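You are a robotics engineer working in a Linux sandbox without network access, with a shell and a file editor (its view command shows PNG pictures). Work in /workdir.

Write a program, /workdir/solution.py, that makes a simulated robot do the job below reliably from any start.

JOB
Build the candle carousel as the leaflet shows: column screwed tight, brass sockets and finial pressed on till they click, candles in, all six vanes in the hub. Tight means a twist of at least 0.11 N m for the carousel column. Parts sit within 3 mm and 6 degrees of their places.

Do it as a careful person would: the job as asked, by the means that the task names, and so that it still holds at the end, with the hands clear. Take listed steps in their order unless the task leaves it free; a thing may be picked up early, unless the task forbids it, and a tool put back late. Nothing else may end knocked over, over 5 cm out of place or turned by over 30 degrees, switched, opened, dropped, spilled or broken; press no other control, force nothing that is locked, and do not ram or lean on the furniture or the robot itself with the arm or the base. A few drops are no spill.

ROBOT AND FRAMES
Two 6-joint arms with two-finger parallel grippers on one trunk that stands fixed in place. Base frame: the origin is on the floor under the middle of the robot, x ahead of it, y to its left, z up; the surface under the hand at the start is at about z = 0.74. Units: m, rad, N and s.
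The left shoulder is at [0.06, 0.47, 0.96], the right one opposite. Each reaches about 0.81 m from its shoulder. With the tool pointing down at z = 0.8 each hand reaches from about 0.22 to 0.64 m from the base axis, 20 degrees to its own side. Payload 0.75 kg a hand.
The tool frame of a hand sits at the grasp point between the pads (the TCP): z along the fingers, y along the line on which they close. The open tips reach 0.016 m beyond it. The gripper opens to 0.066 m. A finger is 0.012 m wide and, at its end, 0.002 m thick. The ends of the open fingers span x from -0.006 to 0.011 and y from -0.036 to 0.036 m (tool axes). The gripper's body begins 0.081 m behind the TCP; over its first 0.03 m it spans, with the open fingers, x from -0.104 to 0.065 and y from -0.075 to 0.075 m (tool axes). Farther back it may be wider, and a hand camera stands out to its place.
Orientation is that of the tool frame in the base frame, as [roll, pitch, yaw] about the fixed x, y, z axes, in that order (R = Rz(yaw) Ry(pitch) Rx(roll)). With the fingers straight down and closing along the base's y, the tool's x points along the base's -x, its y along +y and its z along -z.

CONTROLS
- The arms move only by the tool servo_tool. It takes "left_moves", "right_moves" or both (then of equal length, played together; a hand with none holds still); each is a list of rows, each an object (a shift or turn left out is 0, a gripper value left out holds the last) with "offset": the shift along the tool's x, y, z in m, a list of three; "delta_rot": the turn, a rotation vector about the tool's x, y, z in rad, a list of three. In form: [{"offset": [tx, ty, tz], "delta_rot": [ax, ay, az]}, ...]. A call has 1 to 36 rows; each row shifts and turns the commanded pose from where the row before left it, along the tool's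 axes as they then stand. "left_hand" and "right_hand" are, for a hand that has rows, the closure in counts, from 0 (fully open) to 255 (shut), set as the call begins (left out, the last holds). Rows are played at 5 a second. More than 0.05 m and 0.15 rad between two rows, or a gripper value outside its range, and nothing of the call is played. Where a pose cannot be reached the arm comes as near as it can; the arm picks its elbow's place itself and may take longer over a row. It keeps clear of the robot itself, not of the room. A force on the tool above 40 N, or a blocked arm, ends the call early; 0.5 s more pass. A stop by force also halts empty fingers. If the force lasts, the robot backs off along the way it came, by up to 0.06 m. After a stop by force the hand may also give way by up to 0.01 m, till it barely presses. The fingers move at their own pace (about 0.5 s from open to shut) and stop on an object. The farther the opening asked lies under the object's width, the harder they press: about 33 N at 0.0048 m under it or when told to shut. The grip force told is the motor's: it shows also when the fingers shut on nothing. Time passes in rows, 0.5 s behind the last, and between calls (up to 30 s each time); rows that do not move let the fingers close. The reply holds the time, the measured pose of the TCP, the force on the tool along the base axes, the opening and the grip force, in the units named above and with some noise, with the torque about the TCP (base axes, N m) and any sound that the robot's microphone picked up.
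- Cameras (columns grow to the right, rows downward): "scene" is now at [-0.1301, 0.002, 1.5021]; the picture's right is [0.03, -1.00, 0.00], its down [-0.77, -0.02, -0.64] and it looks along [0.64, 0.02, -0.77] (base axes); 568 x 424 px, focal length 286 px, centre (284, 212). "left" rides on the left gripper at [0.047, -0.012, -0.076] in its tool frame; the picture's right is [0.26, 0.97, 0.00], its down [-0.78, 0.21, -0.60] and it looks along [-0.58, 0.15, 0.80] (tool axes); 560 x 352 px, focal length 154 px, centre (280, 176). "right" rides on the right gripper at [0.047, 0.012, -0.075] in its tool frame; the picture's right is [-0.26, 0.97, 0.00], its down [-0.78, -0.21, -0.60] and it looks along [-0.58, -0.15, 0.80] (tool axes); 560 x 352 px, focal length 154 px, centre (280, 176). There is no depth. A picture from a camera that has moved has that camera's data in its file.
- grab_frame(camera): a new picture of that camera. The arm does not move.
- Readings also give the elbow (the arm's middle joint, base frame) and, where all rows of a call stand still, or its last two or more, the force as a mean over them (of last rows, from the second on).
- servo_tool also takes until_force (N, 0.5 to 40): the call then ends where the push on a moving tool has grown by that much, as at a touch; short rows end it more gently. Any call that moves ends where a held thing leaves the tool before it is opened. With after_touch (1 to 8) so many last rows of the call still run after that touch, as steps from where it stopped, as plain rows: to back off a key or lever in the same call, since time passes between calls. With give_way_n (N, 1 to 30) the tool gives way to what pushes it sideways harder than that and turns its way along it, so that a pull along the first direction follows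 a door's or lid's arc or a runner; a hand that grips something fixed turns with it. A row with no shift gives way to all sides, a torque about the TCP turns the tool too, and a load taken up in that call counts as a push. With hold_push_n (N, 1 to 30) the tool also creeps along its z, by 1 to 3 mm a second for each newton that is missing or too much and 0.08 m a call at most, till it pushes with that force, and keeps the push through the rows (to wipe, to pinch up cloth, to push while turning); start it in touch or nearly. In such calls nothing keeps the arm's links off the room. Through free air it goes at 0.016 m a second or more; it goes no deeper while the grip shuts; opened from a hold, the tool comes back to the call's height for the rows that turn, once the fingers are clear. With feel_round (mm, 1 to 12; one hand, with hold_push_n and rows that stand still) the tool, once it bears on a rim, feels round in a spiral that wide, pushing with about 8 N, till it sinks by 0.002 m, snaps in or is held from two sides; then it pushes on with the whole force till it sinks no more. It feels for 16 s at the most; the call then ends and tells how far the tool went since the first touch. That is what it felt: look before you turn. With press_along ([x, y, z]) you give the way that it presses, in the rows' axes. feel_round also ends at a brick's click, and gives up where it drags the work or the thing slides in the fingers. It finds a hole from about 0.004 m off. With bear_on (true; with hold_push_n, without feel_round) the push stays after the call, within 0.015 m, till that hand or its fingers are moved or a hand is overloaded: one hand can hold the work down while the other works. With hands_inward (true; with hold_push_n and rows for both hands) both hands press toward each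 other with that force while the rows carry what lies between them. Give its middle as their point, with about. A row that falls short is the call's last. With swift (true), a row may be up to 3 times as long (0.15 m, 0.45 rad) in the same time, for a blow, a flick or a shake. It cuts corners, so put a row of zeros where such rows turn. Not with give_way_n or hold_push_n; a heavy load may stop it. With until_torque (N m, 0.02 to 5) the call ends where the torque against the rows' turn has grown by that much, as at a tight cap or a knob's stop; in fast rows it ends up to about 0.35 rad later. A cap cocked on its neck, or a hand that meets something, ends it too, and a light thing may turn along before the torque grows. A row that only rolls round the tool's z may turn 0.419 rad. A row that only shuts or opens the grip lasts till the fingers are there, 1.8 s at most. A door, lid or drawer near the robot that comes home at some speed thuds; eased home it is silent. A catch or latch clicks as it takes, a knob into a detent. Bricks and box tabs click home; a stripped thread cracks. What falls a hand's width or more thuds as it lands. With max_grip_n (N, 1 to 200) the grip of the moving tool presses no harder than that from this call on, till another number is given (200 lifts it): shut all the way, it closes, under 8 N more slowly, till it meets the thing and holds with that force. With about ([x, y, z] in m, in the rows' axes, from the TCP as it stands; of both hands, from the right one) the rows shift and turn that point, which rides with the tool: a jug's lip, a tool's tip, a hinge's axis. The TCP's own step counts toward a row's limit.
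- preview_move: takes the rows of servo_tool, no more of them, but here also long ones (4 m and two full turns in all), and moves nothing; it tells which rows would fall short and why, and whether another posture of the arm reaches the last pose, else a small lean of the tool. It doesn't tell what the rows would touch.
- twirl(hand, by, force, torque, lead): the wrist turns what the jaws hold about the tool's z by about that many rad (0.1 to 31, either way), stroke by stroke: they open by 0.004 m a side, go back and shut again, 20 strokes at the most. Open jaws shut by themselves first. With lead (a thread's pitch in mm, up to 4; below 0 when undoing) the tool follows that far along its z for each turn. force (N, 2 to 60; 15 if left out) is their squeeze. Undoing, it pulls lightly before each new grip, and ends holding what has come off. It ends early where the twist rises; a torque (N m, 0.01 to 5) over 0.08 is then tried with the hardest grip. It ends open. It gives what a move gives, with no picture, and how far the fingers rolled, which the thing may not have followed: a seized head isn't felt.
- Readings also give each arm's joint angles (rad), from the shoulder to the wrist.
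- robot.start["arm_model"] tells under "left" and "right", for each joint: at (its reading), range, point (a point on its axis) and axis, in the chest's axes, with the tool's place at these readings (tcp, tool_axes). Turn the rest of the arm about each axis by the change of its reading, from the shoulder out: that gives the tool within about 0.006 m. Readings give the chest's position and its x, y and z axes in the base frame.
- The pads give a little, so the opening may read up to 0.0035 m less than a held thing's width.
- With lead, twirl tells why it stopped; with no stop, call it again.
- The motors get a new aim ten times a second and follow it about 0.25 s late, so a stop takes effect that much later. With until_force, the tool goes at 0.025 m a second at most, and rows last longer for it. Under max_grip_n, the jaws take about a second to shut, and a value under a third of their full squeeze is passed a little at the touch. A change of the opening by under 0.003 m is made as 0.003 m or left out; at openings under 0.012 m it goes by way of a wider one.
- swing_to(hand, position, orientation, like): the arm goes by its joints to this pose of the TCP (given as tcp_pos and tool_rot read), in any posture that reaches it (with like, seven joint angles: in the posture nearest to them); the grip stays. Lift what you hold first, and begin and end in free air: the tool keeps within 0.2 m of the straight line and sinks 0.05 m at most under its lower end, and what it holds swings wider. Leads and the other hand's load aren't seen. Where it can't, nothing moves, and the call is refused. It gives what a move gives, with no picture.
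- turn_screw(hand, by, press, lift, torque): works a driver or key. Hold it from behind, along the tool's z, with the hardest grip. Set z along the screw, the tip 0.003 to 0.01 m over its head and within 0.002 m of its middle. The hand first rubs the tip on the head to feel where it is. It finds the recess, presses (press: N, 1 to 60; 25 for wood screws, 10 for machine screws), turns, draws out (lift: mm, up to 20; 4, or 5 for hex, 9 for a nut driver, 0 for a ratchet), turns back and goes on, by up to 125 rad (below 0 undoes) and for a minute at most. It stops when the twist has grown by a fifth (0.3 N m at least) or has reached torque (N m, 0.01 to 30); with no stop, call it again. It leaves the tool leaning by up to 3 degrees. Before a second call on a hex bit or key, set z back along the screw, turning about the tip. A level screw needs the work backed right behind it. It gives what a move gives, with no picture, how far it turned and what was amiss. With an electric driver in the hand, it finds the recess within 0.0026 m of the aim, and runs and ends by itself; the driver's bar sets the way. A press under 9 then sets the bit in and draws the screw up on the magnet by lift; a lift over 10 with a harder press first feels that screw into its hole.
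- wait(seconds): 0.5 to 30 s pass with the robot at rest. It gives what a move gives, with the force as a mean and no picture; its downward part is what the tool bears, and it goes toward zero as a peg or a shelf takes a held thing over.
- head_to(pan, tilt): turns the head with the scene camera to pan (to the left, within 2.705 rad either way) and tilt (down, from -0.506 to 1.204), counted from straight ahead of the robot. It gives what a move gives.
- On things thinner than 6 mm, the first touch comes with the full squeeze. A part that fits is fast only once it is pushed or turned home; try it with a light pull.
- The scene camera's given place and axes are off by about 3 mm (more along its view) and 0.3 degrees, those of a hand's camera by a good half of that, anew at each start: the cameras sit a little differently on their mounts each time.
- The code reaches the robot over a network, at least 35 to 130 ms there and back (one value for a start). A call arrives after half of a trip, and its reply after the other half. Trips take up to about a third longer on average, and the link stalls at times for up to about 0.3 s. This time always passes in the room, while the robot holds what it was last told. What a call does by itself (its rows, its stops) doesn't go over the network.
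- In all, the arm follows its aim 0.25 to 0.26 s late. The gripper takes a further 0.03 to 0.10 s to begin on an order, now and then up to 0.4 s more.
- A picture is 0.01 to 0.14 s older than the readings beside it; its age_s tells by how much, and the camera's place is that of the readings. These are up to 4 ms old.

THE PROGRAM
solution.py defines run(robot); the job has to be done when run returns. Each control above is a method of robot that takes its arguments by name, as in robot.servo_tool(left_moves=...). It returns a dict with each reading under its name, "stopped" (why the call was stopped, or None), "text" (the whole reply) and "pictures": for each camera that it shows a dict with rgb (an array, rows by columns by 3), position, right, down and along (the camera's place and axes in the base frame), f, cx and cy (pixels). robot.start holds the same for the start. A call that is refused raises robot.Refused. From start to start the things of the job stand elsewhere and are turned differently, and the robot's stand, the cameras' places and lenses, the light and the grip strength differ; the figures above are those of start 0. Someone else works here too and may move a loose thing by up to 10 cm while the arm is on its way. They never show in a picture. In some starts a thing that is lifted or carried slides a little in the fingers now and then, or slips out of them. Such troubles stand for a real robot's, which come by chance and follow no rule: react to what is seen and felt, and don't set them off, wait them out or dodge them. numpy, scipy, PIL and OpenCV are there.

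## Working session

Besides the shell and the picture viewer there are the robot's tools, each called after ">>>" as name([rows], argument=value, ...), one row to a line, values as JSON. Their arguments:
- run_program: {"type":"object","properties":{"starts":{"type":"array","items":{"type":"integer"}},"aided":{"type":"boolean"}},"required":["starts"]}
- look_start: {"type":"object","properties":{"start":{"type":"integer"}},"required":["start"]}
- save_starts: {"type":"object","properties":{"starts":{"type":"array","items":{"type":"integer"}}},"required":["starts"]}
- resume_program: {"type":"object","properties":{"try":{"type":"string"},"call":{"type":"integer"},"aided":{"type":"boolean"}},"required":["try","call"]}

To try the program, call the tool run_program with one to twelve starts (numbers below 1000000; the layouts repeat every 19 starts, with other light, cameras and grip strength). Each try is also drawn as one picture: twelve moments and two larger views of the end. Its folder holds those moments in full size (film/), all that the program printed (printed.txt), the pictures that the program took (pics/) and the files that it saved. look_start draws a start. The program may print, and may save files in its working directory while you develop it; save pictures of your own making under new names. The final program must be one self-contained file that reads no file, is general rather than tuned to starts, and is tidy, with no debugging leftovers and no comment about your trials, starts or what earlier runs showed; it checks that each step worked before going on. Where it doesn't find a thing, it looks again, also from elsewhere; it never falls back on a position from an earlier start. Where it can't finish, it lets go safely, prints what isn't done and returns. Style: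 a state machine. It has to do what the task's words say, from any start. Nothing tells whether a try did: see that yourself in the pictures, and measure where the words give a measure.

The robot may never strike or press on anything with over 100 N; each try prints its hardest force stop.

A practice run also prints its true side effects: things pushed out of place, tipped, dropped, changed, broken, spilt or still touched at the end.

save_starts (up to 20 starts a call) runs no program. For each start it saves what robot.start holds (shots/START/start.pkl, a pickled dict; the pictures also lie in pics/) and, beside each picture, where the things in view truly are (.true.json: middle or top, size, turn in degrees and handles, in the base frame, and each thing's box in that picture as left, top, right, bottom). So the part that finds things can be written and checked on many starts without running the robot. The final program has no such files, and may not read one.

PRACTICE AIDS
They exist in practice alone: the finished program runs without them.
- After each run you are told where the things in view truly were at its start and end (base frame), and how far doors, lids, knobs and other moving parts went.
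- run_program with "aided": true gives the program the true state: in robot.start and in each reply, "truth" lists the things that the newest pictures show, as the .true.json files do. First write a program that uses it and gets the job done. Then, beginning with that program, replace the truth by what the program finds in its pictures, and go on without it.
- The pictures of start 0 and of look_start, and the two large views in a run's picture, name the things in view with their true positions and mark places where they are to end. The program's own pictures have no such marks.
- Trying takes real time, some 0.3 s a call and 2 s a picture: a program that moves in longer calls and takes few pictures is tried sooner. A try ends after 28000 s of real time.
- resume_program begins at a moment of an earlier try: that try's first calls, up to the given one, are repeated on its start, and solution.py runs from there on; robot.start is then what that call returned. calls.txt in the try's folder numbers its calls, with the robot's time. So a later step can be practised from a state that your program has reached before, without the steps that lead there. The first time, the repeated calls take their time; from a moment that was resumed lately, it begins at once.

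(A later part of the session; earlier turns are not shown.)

```bash
cd /workdir && ls -la . dev dev/bak 2>&1 | head -150; wc -l solution.py; md5sum solution.py dev/final.py
```

```text
.:
total 196
drwxr-xr-x   8 agent agent   4096 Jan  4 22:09 .
drwxr-xr-x  22 root  root    4096 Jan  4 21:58 ..
drwxr-xr-x   6 agent agent   4096 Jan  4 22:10 dev
-rw-r--r--   1 agent agent    441 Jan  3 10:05 mont.py
drwxr-xr-x   2 agent agent   4096 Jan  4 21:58 pics
drwxr-xr-x 173 agent agent   4096 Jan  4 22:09 runs
drwxr-xr-x  41 agent agent   4096 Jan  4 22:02 shots
-rw-r--r--   1 agent agent 145625 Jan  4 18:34 solution.py
drwxr-xr-x   3 agent agent   4096 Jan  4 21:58 start0
-rw-r--r--   1 agent agent    264 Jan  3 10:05 up.py
drwxr-xr-x   2 agent agent   4096 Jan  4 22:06 v

dev:
total 1024
drwxr-xr-x  6 agent agent   4096 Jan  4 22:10 .
drwxr-xr-x  8 agent agent   4096 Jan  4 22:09 ..
drwxr-xr-x  2 agent agent   4096 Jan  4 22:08 __pycache__
-rw-r--r--  1 agent agent   4773 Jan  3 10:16 ba.py
drwxr-xr-x 14 agent agent   4096 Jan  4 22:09 bak
-rw-r--r--  1 agent agent   3637 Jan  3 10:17 base.py
-rwxr-xr-x  1 agent agent    309 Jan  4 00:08 build.sh
drwxr-xr-x  2 agent agent   4096 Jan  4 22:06 data
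-rwxr-xr-x  1 agent agent    302 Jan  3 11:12 dry.sh
-rw-r--r--  1 agent agent   2889 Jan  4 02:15 ds.py
-rw-r--r--  1 agent agent   6855 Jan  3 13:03 dv.py
-rw-r--r--  1 agent agent   3316 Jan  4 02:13 e1.py
-rw-r--r--  1 agent agent   4089 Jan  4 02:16 e2.py
-rw-r--r--  1 agent agent    646 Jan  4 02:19 e3.py
-rw-r--r--  1 agent agent   6943 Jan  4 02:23 e4.py
-rw-r--r--  1 agent agent   1930 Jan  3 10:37 e5.py
-rw-r--r--  1 agent agent   3049 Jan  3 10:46 e6.py
-rw-r--r--  1 agent agent   1540 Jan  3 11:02 e7.py
-rw-r--r--  1 agent agent   2215 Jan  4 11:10 e8.py
-rw-r--r--  1 agent agent    357 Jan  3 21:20 ed.py
-rw-r--r--  1 agent agent    726 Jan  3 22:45 fc.py
-rw-r--r--  1 agent agent 145625 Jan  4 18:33 final.py
-rwxr-xr-x  1 agent agent    148 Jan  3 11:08 go.sh
-rw-r--r--  1 agent agent   5241 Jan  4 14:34 hooks.py
-rwxr-xr-x  1 agent agent    323 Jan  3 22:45 lg.sh
-rw-r--r--  1 agent agent 149195 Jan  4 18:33 lib.py
-rw-r--r--  1 agent agent   9256 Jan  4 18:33 m1_kin.py
-rw-r--r--  1 agent agent   8739 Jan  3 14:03 m2_cal.py
-rw-r--r--  1 agent agent  14468 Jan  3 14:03 m3_shape.py
-rw-r--r--  1 agent agent   2346 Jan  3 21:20 m4_world.py
-rw-r--r--  1 agent agent   6738 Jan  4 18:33 m5_parts.py
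-rw-r--r--  1 agent agent  12078 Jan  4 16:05 m6_arm.py
-rw-r--r--  1 agent agent   8773 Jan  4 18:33 m7_way.py
-rw-r--r--  1 agent agent  19285 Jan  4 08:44 m8_find.py
-rw-r--r--  1 agent agent  16786 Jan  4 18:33 m9_plan.py
-rw-r--r--  1 agent agent  14904 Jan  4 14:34 ma_bench.py
-rw-r--r--  1 agent agent  35822 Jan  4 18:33 mb_job.py
-rwxr-xr-x  1 agent agent    115 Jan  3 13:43 mk.sh
-rw-r--r--  1 agent agent    628 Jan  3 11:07 mk6.py
-rw-r--r--  1 agent agent    534 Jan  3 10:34 mkcal.py
-rwxr-xr-x  1 agent agent    237 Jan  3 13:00 mon.sh
drwxr-xr-x  2 agent agent   4096 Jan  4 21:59 old
-rw-r--r--  1 agent agent   3288 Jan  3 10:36 old.py
-rw-r--r--  1 agent agent   1541 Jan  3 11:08 p1.py
-rw-r--r--  1 agent agent   1811 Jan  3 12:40 p10.py
-rw-r--r--  1 agent agent   2437 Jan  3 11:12 p2.py
-rw-r--r--  1 agent agent   1200 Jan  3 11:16 p3.py
-rw-r--r--  1 agent agent   3065 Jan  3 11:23 p4.py
-rw-r--r--  1 agent agent   1178 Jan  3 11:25 p5.py
-rw-r--r--  1 agent agent    834 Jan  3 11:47 p6.py
-rw-r--r--  1 agent agent   1655 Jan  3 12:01 p7.py
-rw-r--r--  1 agent agent   1579 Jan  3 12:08 p8.py
-rw-r--r--  1 agent agent   1870 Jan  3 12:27 p9.py
-rw-r--r--  1 agent agent   1344 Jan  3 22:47 pk.py
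-rw-r--r--  1 agent agent   2413 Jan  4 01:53 plot.py
-rw-r--r--  1 agent agent   1389 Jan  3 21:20 rec.py
-rw-r--r--  1 agent agent    469 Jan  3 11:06 rp.py
-rw-r--r--  1 agent agent   2462 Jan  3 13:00 s1.py
-rw-r--r--  1 agent agent   1000 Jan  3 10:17 sheet.py
-rwxr-xr-x  1 agent agent    502 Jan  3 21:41 sol.sh
-rw-r--r--  1 agent agent    877 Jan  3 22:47 st.py
-rw-r--r--  1 agent agent    888 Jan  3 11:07 t1.py
-rw-r--r--  1 agent agent    537 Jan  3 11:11 t2.py
-rw-r--r--  1 agent agent    959 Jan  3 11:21 t3.py
-rw-r--r--  1 agent agent    839 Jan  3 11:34 t4.py
-rw-r--r--  1 agent agent    789 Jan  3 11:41 t5.py
-rw-r--r--  1 agent agent    534 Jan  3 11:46 t6.py
-rw-r--r--  1 agent agent   2234 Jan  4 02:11 t_042.py
-rw-r--r--  1 agent agent   1014 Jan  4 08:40 t_58.py
-rw-r--r--  1 agent agent    700 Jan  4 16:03 t_88.py
-rw-r--r--  1 agent agent   1136 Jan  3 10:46 t_K.py
-rw-r--r--  1 agent agent    653 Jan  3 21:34 t_a.py
-rw-r--r--  1 agent agent   1328 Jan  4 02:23 t_audit.py
-rw-r--r--  1 agent agent    922 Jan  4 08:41 t_brass.py
-rw-r--r--  1 agent agent   2837 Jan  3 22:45 t_brush.py
-rw-r--r--  1 agent agent    649 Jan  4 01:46 t_c1.py
-rw-r--r--  1 agent agent    531 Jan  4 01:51 t_c2.py
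-rw-r--r--  1 agent agent    601 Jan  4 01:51 t_c3.py
-rw-r--r--  1 agent agent    924 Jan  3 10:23 t_cal.py
-rw-r--r--  1 agent agent    623 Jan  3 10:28 t_cal2.py
-rw-r--r--  1 agent agent    634 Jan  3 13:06 t_cal3.py
-rw-r--r--  1 agent agent    307 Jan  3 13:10 t_cal4.py
-rw-r--r--  1 agent agent   1495 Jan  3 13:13 t_cal5.py
-rw-r--r--  1 agent agent    921 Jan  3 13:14 t_cal6.py
-rw-r--r--  1 agent agent   1134 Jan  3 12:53 t_col.py
-rw-r--r--  1 agent agent   2647 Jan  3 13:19 t_col2.py
-rw-r--r--  1 agent agent   2077 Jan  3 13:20 t_col3.py
-rw-r--r--  1 agent agent   1796 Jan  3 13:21 t_col4.py
-rw-r--r--  1 agent agent   1041 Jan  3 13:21 t_col5.py
-rw-r--r--  1 agent agent    606 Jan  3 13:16 t_det0.py
-rw-r--r--  1 agent agent   1643 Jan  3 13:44 t_det1.py
-rw-r--r--  1 agent agent   1462 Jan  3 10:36 t_dim1.py
-rw-r--r--  1 agent agent   1520 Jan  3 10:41 t_dim2.py
-rw-r--r--  1 agent agent   2267 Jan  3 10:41 t_dim3.py
-rw-r--r--  1 agent agent   1109 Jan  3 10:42 t_dim4.py
-rw-r--r--  1 agent agent   1394 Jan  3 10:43 t_dim5.py
-rw-r--r--  1 agent agent   1035 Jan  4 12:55 t_downs.py
-rw-r--r--  1 agent agent   1036 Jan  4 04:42 t_end.py
-rw-r--r--  1 agent agent    483 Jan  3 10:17 t_err.py
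-rw-r--r--  1 agent agent   1225 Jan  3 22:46 t_ev.py
-rw-r--r--  1 agent agent    737 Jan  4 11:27 t_far.py
-rw-r--r--  1 agent agent    912 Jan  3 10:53 t_fing.py
-rw-r--r--  1 agent agent   2531 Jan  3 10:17 t_fit.py
-rw-r--r--  1 agent agent   1011 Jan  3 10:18 t_fric.py
-rw-r--r--  1 agent agent    897 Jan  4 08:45 t_g2.py
-rw-r--r--  1 agent agent   1430 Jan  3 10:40 t_grip.py
-rw-r--r--  1 agent agent   2161 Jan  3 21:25 t_hard.py
-rw-r--r--  1 agent agent    638 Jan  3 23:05 t_held.py
-rw-r--r--  1 agent agent    800 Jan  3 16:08 t_hit.py
-rw-r--r--  1 agent agent    497 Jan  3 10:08 t_ik.py
-rw-r--r--  1 agent agent   1379 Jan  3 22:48 t_lag.py
-rw-r--r--  1 agent agent   1177 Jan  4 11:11 t_lay.py
-rw-r--r--  1 agent agent    953 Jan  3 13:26 t_leaf.py
-rw-r--r--  1 agent agent   1117 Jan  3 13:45 t_lev.py
-rw-r--r--  1 agent agent   1320 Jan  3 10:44 t_map.py
-rw-r--r--  1 agent agent   3047 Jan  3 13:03 t_mat.py
-rw-r--r--  1 agent agent    336 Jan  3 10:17 t_mount.py
-rw-r--r--  1 agent agent    729 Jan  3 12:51 t_ortho.py
-rw-r--r--  1 agent agent   3068 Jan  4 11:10 t_plan.py
-rw-r--r--  1 agent agent   2461 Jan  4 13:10 t_rest.py
-rw-r--r--  1 agent agent   1251 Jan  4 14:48 t_route.py
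-rw-r--r--  1 agent agent   1346 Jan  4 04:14 t_route2.py
-rw-r--r--  1 agent agent   1781 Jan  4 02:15 t_scene0.py
-rw-r--r--  1 agent agent    560 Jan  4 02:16 t_scene1.py
-rw-r--r--  1 agent agent   1601 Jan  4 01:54 t_servo.py
-rw-r--r--  1 agent agent   1513 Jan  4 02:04 t_servo10.py
-rw-r--r--  1 agent agent   1065 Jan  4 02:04 t_servo11.py
-rw-r--r--  1 agent agent   1189 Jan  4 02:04 t_servo12.py
-rw-r--r--  1 agent agent    873 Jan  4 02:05 t_servo13.py
-rw-r--r--  1 agent agent    431 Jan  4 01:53 t_servo2.py
-rw-r--r--  1 agent agent   1096 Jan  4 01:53 t_servo3.py
-rw-r--r--  1 agent agent    968 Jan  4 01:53 t_servo4.py
-rw-r--r--  1 agent agent    410 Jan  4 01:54 t_servo5.py
2732 solution.py
f8f8485d7450bc92271025ce3753fc68  solution.py
f8f8485d7450bc92271025ce3753fc68  dev/final.py
```

```bash
cd /workdir && ls runs | tail -20; ls -la runs/058_start145 runs/058_start140 runs/057_start131 2>&1
```

```text
056_start108
056_start109
056_start110
056_start111
057_start131
057_start132
057_start133
057_start134
057_start135
057_start136
057_start137
057_start138
058_start139
058_start140
058_start141
058_start142
058_start143
058_start144
058_start145
058_start146
runs/057_start131:
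total 8
drwxr-xr-x   2 agent agent 4096 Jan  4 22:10 .
drwxr-xr-x 173 agent agent 4096 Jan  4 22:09 ..

runs/058_start140:
total 8
drwxr-xr-x   2 agent agent 4096 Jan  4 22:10 .
drwxr-xr-x 173 agent agent 4096 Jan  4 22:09 ..

runs/058_start145:
total 8
drwxr-xr-x   2 agent agent 4096 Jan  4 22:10 .
drwxr-xr-x 173 agent agent 4096 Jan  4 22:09 ..
```

```bash
cd /workdir && sleep 120; ls dev/bak; for d in runs/057_* runs/058_*; do echo $d $(ls $d | tr '\n' ' '); done; find runs -type f | wc -l; df -h . | tail -1; free -g; md5sum solution.py
```

```text
036
038
044
045
046
048
049
050
052
054
055
057
runs/057_start131
runs/057_start132
runs/057_start133
runs/057_start134
runs/057_start135
runs/057_start136
runs/057_start137
runs/057_start138
runs/058_start139
runs/058_start140
runs/058_start141
runs/058_start142
runs/058_start143
runs/058_start144
runs/058_start145
runs/058_start146
19311
/dev/vda        252G   17G   65G  21% /
               total        used        free      shared  buff/cache   available
Mem:               3           0           3           0           0           3
Swap:              0           0           0
f8f8485d7450bc92271025ce3753fc68  solution.py
```

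```bash
cd /workdir && mkdir -p dev/bak/057 && cp solution.py dev/bak/057/final.py
ls runs/056_start111 runs/055_start103
```

```text
runs/055_start103:
calls.txt
film.png
log.txt
n
printed.txt
s
solution.py

runs/056_start111:
n
s
```

>>> run_program(starts=[147,148,149,150,151,152,153,154])

```text
start 147: the program ran to its end; ended at 2256 s after 1514 calls; force stops 0; side effects: none; picture: runs/059_start147/film.png
truly, at the start (base frame, m): carousel foot middle [0.503, 0.08, 0.766], turned -90.0 degrees; chime candle middle [0.343, -0.25, 0.79], turned -90.0 degrees; chime candle middle [0.413, -0.25, 0.79], turned -90.0 degrees; chime candle middle [0.483, -0.25, 0.79], turned -90.0 degrees; chime candle middle [0.553, -0.25, 0.79], turned -90.0 degrees; fan hub middle [0.653, -0.253, 0.75], turned -118.0 degrees; fan vane middle [0.397, 0.447, 0.753], turned -140.0 degrees; fan vane middle [0.363, 0.325, 0.764], turned 0.0 degrees; fan vane middle [0.308, 0.203, 0.753], turned -38.0 degrees; fan vane middle [0.518, 0.4, 0.764], turned 0.0 degrees; fan vane middle [0.518, 0.325, 0.764], turned 0.0 degrees; fan vane middle [0.518, 0.25, 0.764], turned 0.0 degrees; carousel column middle [0.484, -0.136, 0.764], turned 51.0 degrees; candle socket middle [0.276, -0.048, 0.755], turned 92.0 degrees; candle socket middle [0.349, -0.286, 0.763], turned -80.0 degrees; candle socket middle [0.567, -0.346, 0.753], turned -21.0 degrees
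truly, at the end (base frame, m): carousel foot middle [0.413, -0.105, 0.766], turned -178.0 degrees; chime candle middle [0.459, -0.147, 0.819], turned -171.0 degrees; chime candle middle [0.456, -0.06, 0.819], turned -89.0 degrees; chime candle middle [0.369, -0.062, 0.819], turned 35.0 degrees; chime candle middle [0.371, -0.15, 0.819], turned 77.0 degrees; fan hub middle [0.414, -0.104, 0.919], turned -82.0 degrees; fan vane middle [0.361, -0.145, 0.928], turned -142.0 degrees; fan vane middle [0.475, -0.13, 0.928], turned -22.0 degrees; fan vane middle [0.466, -0.064, 0.928], turned 38.0 degrees; fan vane middle [0.422, -0.17, 0.928], turned -82.0 degrees; fan vane middle [0.352, -0.079, 0.928], turned 158.0 degrees; fan vane middle [0.405, -0.039, 0.928], turned 98.0 degrees; carousel column middle [0.413, -0.105, 0.86], turned 121.0 degrees; candle socket middle [0.458, -0.147, 0.781], turned 25.0 degrees; candle socket middle [0.368, -0.062, 0.781], turned 88.0 degrees; candle socket middle [0.371, -0.15, 0.781], turned 143.0 degrees
The carousel is built.

start 148: the program ran to its end; ended at 2314 s after 1543 calls; force stops 0; side effects: none; picture: runs/059_start148/film.png
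truly, at the start (base frame, m): carousel foot middle [0.503, 0.18, 0.766], turned -90.0 degrees; chime candle middle [0.343, -0.15, 0.79], turned -90.0 degrees; chime candle middle [0.413, -0.15, 0.79], turned -90.0 degrees; chime candle middle [0.483, -0.15, 0.79], turned -90.0 degrees; chime candle middle [0.553, -0.15, 0.79], turned -90.0 degrees; fan hub middle [0.296, -0.171, 0.761], turned 1.0 degrees; fan vane middle [0.394, 0.637, 0.746], turned -77.0 degrees; fan vane middle [0.363, 0.425, 0.764], turned 0.0 degrees; fan vane middle [0.313, 0.268, 0.753], turned -23.0 degrees; fan vane middle [0.518, 0.5, 0.764], turned 0.0 degrees; fan vane middle [0.518, 0.425, 0.764], turned 0.0 degrees; fan vane middle [0.518, 0.35, 0.764], turned 0.0 degrees; carousel column middle [0.376, -0.228, 0.753], turned -93.0 degrees; candle socket middle [0.602, 0.018, 0.763], turned 125.0 degrees; candle socket middle [0.507, 0.026, 0.763], turned -51.0 degrees; candle socket middle [0.445, -0.011, 0.763], turned 20.0 degrees
truly, at the end (base frame, m): carousel foot middle [0.434, 0.16, 0.766], turned 173.0 degrees; chime candle middle [0.384, 0.122, 0.819], turned -132.0 degrees; chime candle middle [0.472, 0.112, 0.819], turned -47.0 degrees; chime candle middle [0.483, 0.198, 0.819], turned 46.0 degrees; chime candle middle [0.395, 0.209, 0.819], turned 159.0 degrees; fan hub middle [0.434, 0.16, 0.919], turned 44.0 degrees; fan vane middle [0.37, 0.179, 0.928], turned 164.0 degrees; fan vane middle [0.481, 0.206, 0.928], turned 44.0 degrees; fan vane middle [0.449, 0.096, 0.928], turned -76.0 degrees; fan vane middle [0.418, 0.225, 0.928], turned 104.0 degrees; fan vane middle [0.386, 0.114, 0.928], turned -136.0 degrees; fan vane middle [0.497, 0.142, 0.928], turned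 -16.0 degrees; carousel column middle [0.434, 0.16, 0.86], turned -25.0 degrees; candle socket middle [0.385, 0.122, 0.781], turned -178.0 degrees; candle socket middle [0.472, 0.111, 0.781], turned 0.0 degrees; candle socket middle [0.482, 0.198, 0.781], turned 147.0 degrees
The carousel is built.

start 149: the program ran to its end; ended at 2385 s after 1489 calls; force stops 0; side effects: none; picture: runs/059_start149/film.png
truly, at the start (base frame, m): carousel foot middle [0.498, 0.042, 0.766], turned -89.0 degrees; chime candle middle [0.342, -0.291, 0.79], turned -89.0 degrees; chime candle middle [0.412, -0.29, 0.79], turned -89.0 degrees; chime candle middle [0.482, -0.289, 0.79], turned -89.0 degrees; chime candle middle [0.552, -0.288, 0.79], turned -89.0 degrees; fan hub middle [0.587, -0.335, 0.761], turned -88.0 degrees; fan vane middle [0.33, 0.431, 0.751], turned -80.0 degrees; fan vane middle [0.355, 0.285, 0.764], turned 1.0 degrees; fan vane middle [0.356, 0.21, 0.764], turned 1.0 degrees; fan vane middle [0.532, 0.4, 0.753], turned -57.0 degrees; fan vane middle [0.51, 0.287, 0.764], turned 1.0 degrees; fan vane middle [0.511, 0.212, 0.764], turned 1.0 degrees; carousel column middle [0.581, -0.216, 0.764], turned -92.0 degrees; candle socket middle [0.363, -0.137, 0.763], turned -63.0 degrees; candle socket middle [0.599, -0.259, 0.763], turned -44.0 degrees; candle socket middle [0.346, 0.013, 0.763], turned 137.0 degrees
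truly, at the end (base frame, m): carousel foot middle [0.362, -0.135, 0.766], turned 157.0 degrees; chime candle middle [0.419, -0.112, 0.819], turned -83.0 degrees; chime candle middle [0.339, -0.077, 0.819], turned -31.0 degrees; chime candle middle [0.385, -0.192, 0.819], turned 82.0 degrees; chime candle middle [0.305, -0.158, 0.819], turned 148.0 degrees; fan hub middle [0.362, -0.134, 0.919], turned 41.0 degrees; fan vane middle [0.312, -0.178, 0.928], turned -139.0 degrees; fan vane middle [0.424, -0.156, 0.928], turned -19.0 degrees; fan vane middle [0.412, -0.091, 0.928], turned 41.0 degrees; fan vane middle [0.374, -0.199, 0.928], turned -79.0 degrees; fan vane middle [0.299, -0.112, 0.928], turned 161.0 degrees; fan vane middle [0.349, -0.069, 0.928], turned 101.0 degrees; carousel column middle [0.362, -0.135, 0.86], turned -1.0 degrees; candle socket middle [0.339, -0.077, 0.781], turned -57.0 degrees; candle socket middle [0.385, -0.192, 0.781], turned -146.0 degrees; candle socket middle [0.419, -0.111, 0.781], turned 11.0 degrees
lift: stopped in row 5 (left hand): the held thing left the tool; the commanded pose is now the measured one
The carousel is built.

start 150: the program ran to its end; ended at 2401 s after 1544 calls; force stops 0; side effects: none; picture: runs/059_start150/film.png
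truly, at the start (base frame, m): carousel foot middle [0.503, -0.02, 0.766], turned -90.0 degrees; chime candle middle [0.343, -0.35, 0.79], turned -90.0 degrees; chime candle middle [0.413, -0.35, 0.79], turned -90.0 degrees; chime candle middle [0.483, -0.35, 0.79], turned -90.0 degrees; chime candle middle [0.553, -0.35, 0.79], turned -90.0 degrees; fan hub middle [0.307, -0.16, 0.761], turned 74.0 degrees; fan vane middle [0.346, 0.362, 0.757], turned -62.0 degrees; fan vane middle [0.363, 0.225, 0.764], turned 0.0 degrees; fan vane middle [0.363, 0.15, 0.764], turned 0.0 degrees; fan vane middle [0.518, 0.3, 0.764], turned 0.0 degrees; fan vane middle [0.274, 0.168, 0.749], turned -94.0 degrees; fan vane middle [0.518, 0.15, 0.764], turned 0.0 degrees; carousel column middle [0.376, 0.079, 0.764], turned -39.0 degrees; candle socket middle [0.275, -0.386, 0.754], turned -55.0 degrees; candle socket middle [0.272, 0.042, 0.753], turned -131.0 degrees; candle socket middle [0.64, -0.325, 0.753], turned -108.0 degrees
truly, at the end (base frame, m): carousel foot middle [0.454, -0.21, 0.766], turned -102.0 degrees; chime candle middle [0.402, -0.244, 0.819], turned 69.0 degrees; chime candle middle [0.488, -0.262, 0.819], turned 58.0 degrees; chime candle middle [0.505, -0.176, 0.819], turned -85.0 degrees; chime candle middle [0.42, -0.158, 0.819], turned -66.0 degrees; fan hub middle [0.454, -0.21, 0.919], turned 43.0 degrees; fan vane middle [0.405, -0.255, 0.928], turned -137.0 degrees; fan vane middle [0.468, -0.274, 0.928], turned -77.0 degrees; fan vane middle [0.517, -0.229, 0.928], turned -17.0 degrees; fan vane middle [0.39, -0.19, 0.928], turned 163.0 degrees; fan vane middle [0.439, -0.145, 0.928], turned 103.0 degrees; fan vane middle [0.502, -0.165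, 0.928], turned 43.0 degrees; carousel column middle [0.454, -0.21, 0.86], turned 75.0 degrees; candle socket middle [0.42, -0.158, 0.781], turned -157.0 degrees; candle socket middle [0.402, -0.244, 0.782], turned -161.0 degrees; candle socket middle [0.505, -0.176, 0.781], turned 135.0 degrees
grasp: the hand has met something
The carousel is built.

start 151: the program ran to its end; ended at 2294 s after 1473 calls; force stops 0; side effects: none; picture: runs/059_start151/film.png
truly, at the start (base frame, m): carousel foot middle [0.503, 0.08, 0.766], turned -90.0 degrees; chime candle middle [0.343, -0.25, 0.79], turned -90.0 degrees; chime candle middle [0.413, -0.25, 0.79], turned -90.0 degrees; chime candle middle [0.483, -0.25, 0.79], turned -90.0 degrees; chime candle middle [0.553, -0.25, 0.79], turned -90.0 degrees; fan hub middle [0.525, -0.143, 0.761], turned -17.0 degrees; fan vane middle [0.383, 0.484, 0.751], turned -6.0 degrees; fan vane middle [0.363, 0.325, 0.764], turned 0.0 degrees; fan vane middle [0.287, 0.235, 0.751], turned -64.0 degrees; fan vane middle [0.518, 0.4, 0.764], turned 0.0 degrees; fan vane middle [0.518, 0.325, 0.764], turned 0.0 degrees; fan vane middle [0.619, 0.235, 0.751], turned -109.0 degrees; carousel column middle [0.521, 0.216, 0.767], turned 40.0 degrees; candle socket middle [0.521, -0.302, 0.763], turned -47.0 degrees; candle socket middle [0.62, -0.181, 0.754], turned 142.0 degrees; candle socket middle [0.327, -0.028, 0.763], turned -114.0 degrees
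truly, at the end (base frame, m): carousel foot middle [0.401, 0.098, 0.766], turned 82.0 degrees; chime candle middle [0.451, 0.134, 0.819], turned 79.0 degrees; chime candle middle [0.352, 0.061, 0.819], turned -132.0 degrees; chime candle middle [0.364, 0.148, 0.819], turned 179.0 degrees; fan hub middle [0.401, 0.098, 0.919], turned 113.0 degrees; fan vane middle [0.375, 0.158, 0.928], turned 113.0 degrees; fan vane middle [0.427, 0.037, 0.928], turned -67.0 degrees; fan vane middle [0.441, 0.151, 0.928], turned 53.0 degrees; fan vane middle [0.335, 0.105, 0.928], turned 173.0 degrees; fan vane middle [0.467, 0.09, 0.928], turned -7.0 degrees; fan vane middle [0.362, 0.044, 0.928], turned -127.0 degrees; carousel column middle [0.401, 0.098, 0.86], turned 94.0 degrees; candle socket middle [0.352, 0.061, 0.781], turned -125.0 degrees; candle socket middle [0.364, 0.147, 0.782], turned -123.0 degrees; brass finial middle [0.401, 0.098, 0.955], turned 146.0 degrees; lavender pane middle [0.603, 0.57, 0.807], turned -90.0 degrees
The carousel is built.

start 152: the program ran to its end; ended at 2214 s after 1482 calls; force stops 0; side effects: none; picture: runs/059_start152/film.png
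truly, at the start (base frame, m): carousel foot middle [0.553, 0.13, 0.766], turned -90.0 degrees; chime candle middle [0.393, -0.2, 0.79], turned -90.0 degrees; chime candle middle [0.463, -0.2, 0.79], turned -90.0 degrees; chime candle middle [0.533, -0.2, 0.79], turned -90.0 degrees; chime candle middle [0.603, -0.2, 0.79], turned -90.0 degrees; fan hub middle [0.371, 0.096, 0.761], turned -13.0 degrees; fan vane middle [0.365, 0.188, 0.753], turned 10.0 degrees; fan vane middle [0.413, 0.375, 0.764], turned 0.0 degrees; fan vane middle [0.413, 0.3, 0.764], turned 0.0 degrees; fan vane middle [0.568, 0.45, 0.764], turned 0.0 degrees; fan vane middle [0.568, 0.375, 0.764], turned 0.0 degrees; fan vane middle [0.568, 0.3, 0.764], turned 0.0 degrees; carousel column middle [0.429, -0.077, 0.765], turned -164.0 degrees; candle socket middle [0.359, -0.102, 0.763], turned -11.0 degrees; candle socket middle [0.314, -0.26, 0.753], turned -86.0 degrees; candle socket middle [0.564, -0.066, 0.763], turned 2.0 degrees
truly, at the end (base frame, m): carousel foot middle [0.413, 0.15, 0.766], turned 103.0 degrees; chime candle middle [0.38, 0.098, 0.819], turned -38.0 degrees; chime candle middle [0.446, 0.203, 0.819], turned 64.0 degrees; chime candle middle [0.36, 0.184, 0.819], turned -163.0 degrees; fan hub middle [0.412, 0.15, 0.919], turned -12.0 degrees; fan vane middle [0.477, 0.137, 0.928], turned -12.0 degrees; fan vane middle [0.368, 0.101, 0.928], turned -132.0 degrees; fan vane middle [0.456, 0.199, 0.928], turned 48.0 degrees; fan vane middle [0.392, 0.213, 0.928], turned 108.0 degrees; fan vane middle [0.347, 0.164, 0.928], turned 168.0 degrees; fan vane middle [0.433, 0.087, 0.928], turned -72.0 degrees; carousel column middle [0.413, 0.15, 0.86], turned -55.0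 degrees; candle socket middle [0.36, 0.183, 0.781], turned -43.0 degrees; candle socket middle [0.38, 0.098, 0.781], turned -105.0 degrees; brass finial middle [0.413, 0.15, 0.955], turned 80.0 degrees
The carousel is built.

start 153: the program ran to its end; ended at 2152 s after 1417 calls; force stops 0; side effects: none; picture: runs/059_start153/film.png
truly, at the start (base frame, m): carousel foot middle [0.503, -0.02, 0.766], turned -90.0 degrees; chime candle middle [0.343, -0.35, 0.79], turned -90.0 degrees; chime candle middle [0.413, -0.35, 0.79], turned -90.0 degrees; chime candle middle [0.483, -0.35, 0.79], turned -90.0 degrees; chime candle middle [0.553, -0.35, 0.79], turned -90.0 degrees; fan hub middle [0.298, -0.007, 0.761], turned -81.0 degrees; fan vane middle [0.414, 0.435, 0.746], turned 148.0 degrees; fan vane middle [0.363, 0.225, 0.764], turned 0.0 degrees; fan vane middle [0.302, 0.101, 0.753], turned -57.0 degrees; fan vane middle [0.518, 0.3, 0.764], turned 0.0 degrees; fan vane middle [0.518, 0.225, 0.764], turned 0.0 degrees; fan vane middle [0.518, 0.15, 0.764], turned 0.0 degrees; carousel column middle [0.643, -0.175, 0.754], turned 8.0 degrees; candle socket middle [0.62, -0.345, 0.755], turned -114.0 degrees; candle socket middle [0.468, -0.404, 0.763], turned 4.0 degrees; candle socket middle [0.51, -0.156, 0.763], turned -153.0 degrees
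truly, at the end (base frame, m): carousel foot middle [0.363, -0.189, 0.766], turned 16.0 degrees; chime candle middle [0.393, -0.135, 0.819], turned -107.0 degrees; chime candle middle [0.309, -0.159, 0.819], turned 66.0 degrees; chime candle middle [0.333, -0.244, 0.819], turned -146.0 degrees; fan hub middle [0.363, -0.189, 0.919], turned -133.0 degrees; fan vane middle [0.318, -0.238, 0.928], turned -133.0 degrees; fan vane middle [0.344, -0.126, 0.928], turned 107.0 degrees; fan vane middle [0.409, -0.141, 0.928], turned 47.0 degrees; fan vane middle [0.299, -0.174, 0.928], turned 167.0 degrees; fan vane middle [0.383, -0.253, 0.928], turned -73.0 degrees; fan vane middle [0.428, -0.204, 0.928], turned -13.0 degrees; carousel column middle [0.363, -0.189, 0.86], turned -46.0 degrees; candle socket middle [0.333, -0.243, 0.781], turned -54.0 degrees; candle socket middle [0.393, -0.135, 0.781], turned 178.0 degrees; candle socket middle [0.309, -0.159, 0.782], turned 36.0 degrees; brass finial middle [0.363, -0.189, 0.955], turned 105.0 degrees
The carousel is built.

start 154: the program ran to its end; ended at 2333 s after 1503 calls; force stops 0; side effects: none; picture: runs/059_start154/film.png
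truly, at the start (base frame, m): carousel foot middle [0.503, 0.044, 0.766], turned -90.0 degrees; chime candle middle [0.342, -0.285, 0.79], turned -90.0 degrees; chime candle middle [0.412, -0.285, 0.79], turned -90.0 degrees; chime candle middle [0.482, -0.285, 0.79], turned -90.0 degrees; chime candle middle [0.552, -0.286, 0.79], turned -90.0 degrees; fan hub middle [0.327, -0.056, 0.761], turned -5.0 degrees; fan vane middle [0.441, 0.498, 0.746], turned -10.0 degrees; fan vane middle [0.364, 0.29, 0.764], turned 0.0 degrees; fan vane middle [0.303, 0.138, 0.753], turned -37.0 degrees; fan vane middle [0.337, 0.418, 0.753], turned -154.0 degrees; fan vane middle [0.519, 0.289, 0.764], turned 0.0 degrees; fan vane middle [0.519, 0.214, 0.764], turned 0.0 degrees; carousel column middle [0.592, -0.082, 0.764], turned 150.0 degrees; candle socket middle [0.656, -0.231, 0.753], turned -114.0 degrees; candle socket middle [0.293, -0.129, 0.763], turned 177.0 degrees; candle socket middle [0.328, -0.184, 0.763], turned -109.0 degrees
truly, at the end (base frame, m): carousel foot middle [0.412, -0.126, 0.766], turned -154.0 degrees; chime candle middle [0.432, -0.068, 0.819], turned -70.0 degrees; chime candle middle [0.353, -0.106, 0.819], turned -45.0 degrees; chime candle middle [0.391, -0.185, 0.819], turned -174.0 degrees; fan hub middle [0.412, -0.126, 0.919], turned -32.0 degrees; fan vane middle [0.353, -0.157, 0.928], turned -152.0 degrees; fan vane middle [0.468, -0.161, 0.928], turned -32.0 degrees; fan vane middle [0.47, -0.095, 0.928], turned 28.0 degrees; fan vane middle [0.409, -0.192, 0.928], turned -92.0 degrees; fan vane middle [0.356, -0.091, 0.928], turned 148.0 degrees; fan vane middle [0.414, -0.06, 0.928], turned 88.0 degrees; carousel column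 middle [0.412, -0.126, 0.86], turned -14.0 degrees; candle socket middle [0.392, -0.185, 0.781], turned 121.0 degrees; candle socket middle [0.353, -0.106, 0.781], turned -3.0 degrees; lavender pane middle [0.603, 0.57, 0.807], turned -90.0 degrees
mount: a pose is out of reach
The carousel is built.
```

View /workdir/runs/059_start154/film.png

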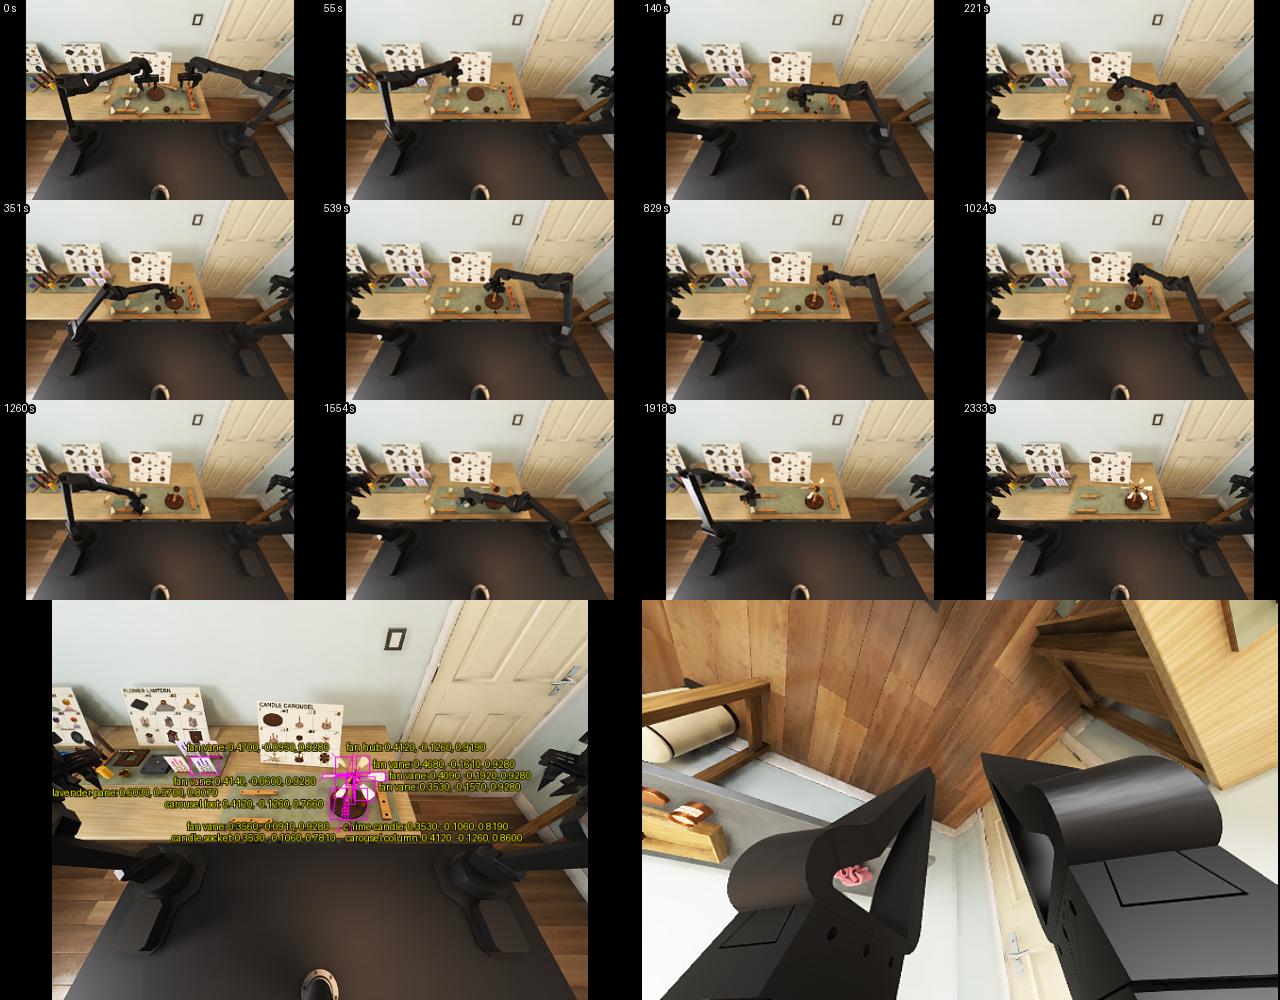

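```bash
cd /workdir; ls runs/059_start154 runs/059_start154/film; ls runs/059_start154/pics | wc -l; ls runs/059_start154/pics | tail -8; tail -5 runs/059_start154/calls.txt | cut -c1-400; python3 -c "
from PIL import Image;import glob
for f in ['runs/059_start154/film.png']+sorted(glob.glob('runs/059_start154/film/*'))[-3:]:print(f,Image.open(f).size)"; grep -ci "click\|snap" runs/059_*/calls.txt
```

```text
runs/059_start154:
calls.txt
film
film.png
pics
printed.txt
solution.py

runs/059_start154/film:
00_0s.png
01_55s.png
02_140s.png
03_221s.png
04_351s.png
05_539s.png
06_829s.png
07_1024s.png
08_1260s.png
09_1554s.png
10_1918s.png
11_2333s.png
630
984_right.json
984_right.png
986_right.json
986_right.png
991_right.json
991_right.png
998_right.json
998_right.png
1499 2311.7 s servo_tool
1500 2311.7 s grab_frame
1501 2315.1 s servo_tool
1502 2315.1 s grab_frame
1503 2333.2 s servo_tool
runs/059_start154/film.png (1280, 1000)
runs/059_start154/film/09_1554s.png (640, 400)
runs/059_start154/film/10_1918s.png (640, 400)
runs/059_start154/film/11_2333s.png (640, 400)
runs/059_start147/calls.txt:0
runs/059_start148/calls.txt:0
runs/059_start149/calls.txt:0
runs/059_start150/calls.txt:0
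runs/059_start151/calls.txt:0
runs/059_start152/calls.txt:0
runs/059_start153/calls.txt:0
runs/059_start154/calls.txt:0
```

```bash
cd /workdir && cat runs/059_start154/pics/998_right.json; echo; ls runs/059_start154/pics | grep png | sort -n | tail -14; grep -n "    def \|^def \|^class " dev/mb_job.py; sed -n '/def inspect/,/^    def [a-hj-z]/p' dev/mb_job.py | head -80
```

```text
{"position": [0.3733, 0.0173, 0.8751], "right": [-0.8964, -0.0837, -0.4353], "down": [-0.3654, 0.6956, 0.6186], "along": [0.2511, 0.7135, -0.6541], "f": 153.8, "cx": 280.0, "cy": 176.0, "age_s": 0.025}
1505_right.png
1508_right.png
1510_right.png
1512_right.png
1526_right.png
1528_right.png
1554_right.png
1556_right.png
1558_right.png
1560_right.png
1562_right.png
1564_right.png
1566_right.png
1568_right.png
4:class Fitting:
9:    def __init__(self, lead, touch, rest, capture, push=3, ledge=0):
19:def likeliest(capture, vague, misses):
29:class Builder:
34:    def __init__(self, robot):
44:    def run(self, state=None):
63:    def progress(self):
68:    def again(self, reason, times):
75:    def survey(self):
82:    def seek(self):
91:    def choose_site(self):
96:        def distances(thing):
116:    def room_to_be(self):
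121:    def plan(self, favour=None, rough=False):
131:    def from_site(self, part):
134:    def in_the_way(self, part):
148:    def clear_site(self):
165:    def astray(self):
169:    def resite(self):
175:    def unchecked(self):
178:    def hemmed_in(self, slot):
185:    def choose(self):
215:    def approach(self):
231:    def lose(self, place):
240:    def grasp(self):
269:    def lift(self):
292:    def check_grip(self, view, least=0.0):
305:    def check_depth(self, point, too_high):
317:    def let_go(self):
325:    def back_off(self):
328:    def leave(self):
332:    def set_down(self):
360:    def aim(self, space):
372:    def mount(self):
399:    def feel_for(self, goal):
430:    def slide_home(self, goal):
451:    def press_home(self, goal):
462:    def release(self):
475:    def review(self):
485:    def check(self):
521:    def reseat(self):
547:    def on_column(self, height, roll=-2.6):
552:    def straddle(self):
571:    def take_column(self, height, squeeze):
577:    def screw(self):
604:    def turn_foot(self):
617:    def inspect(self):
625:    def recover(self):
652:    def finish(self):
660:def run(robot):
    def inspect(self):
        """See that everything is still on the carousel."""
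        self.doubt, count = False, len(self.bench.built)
        self.bench.refind_carousel()
        if len(self.bench.built) < count:
            self.last_seen, self.searches = self.bench.foot.middle, 0
        return self.finish if self.tight and not self.bench.free_slots() + self.unchecked() else self.choose

    def recover(self):
```

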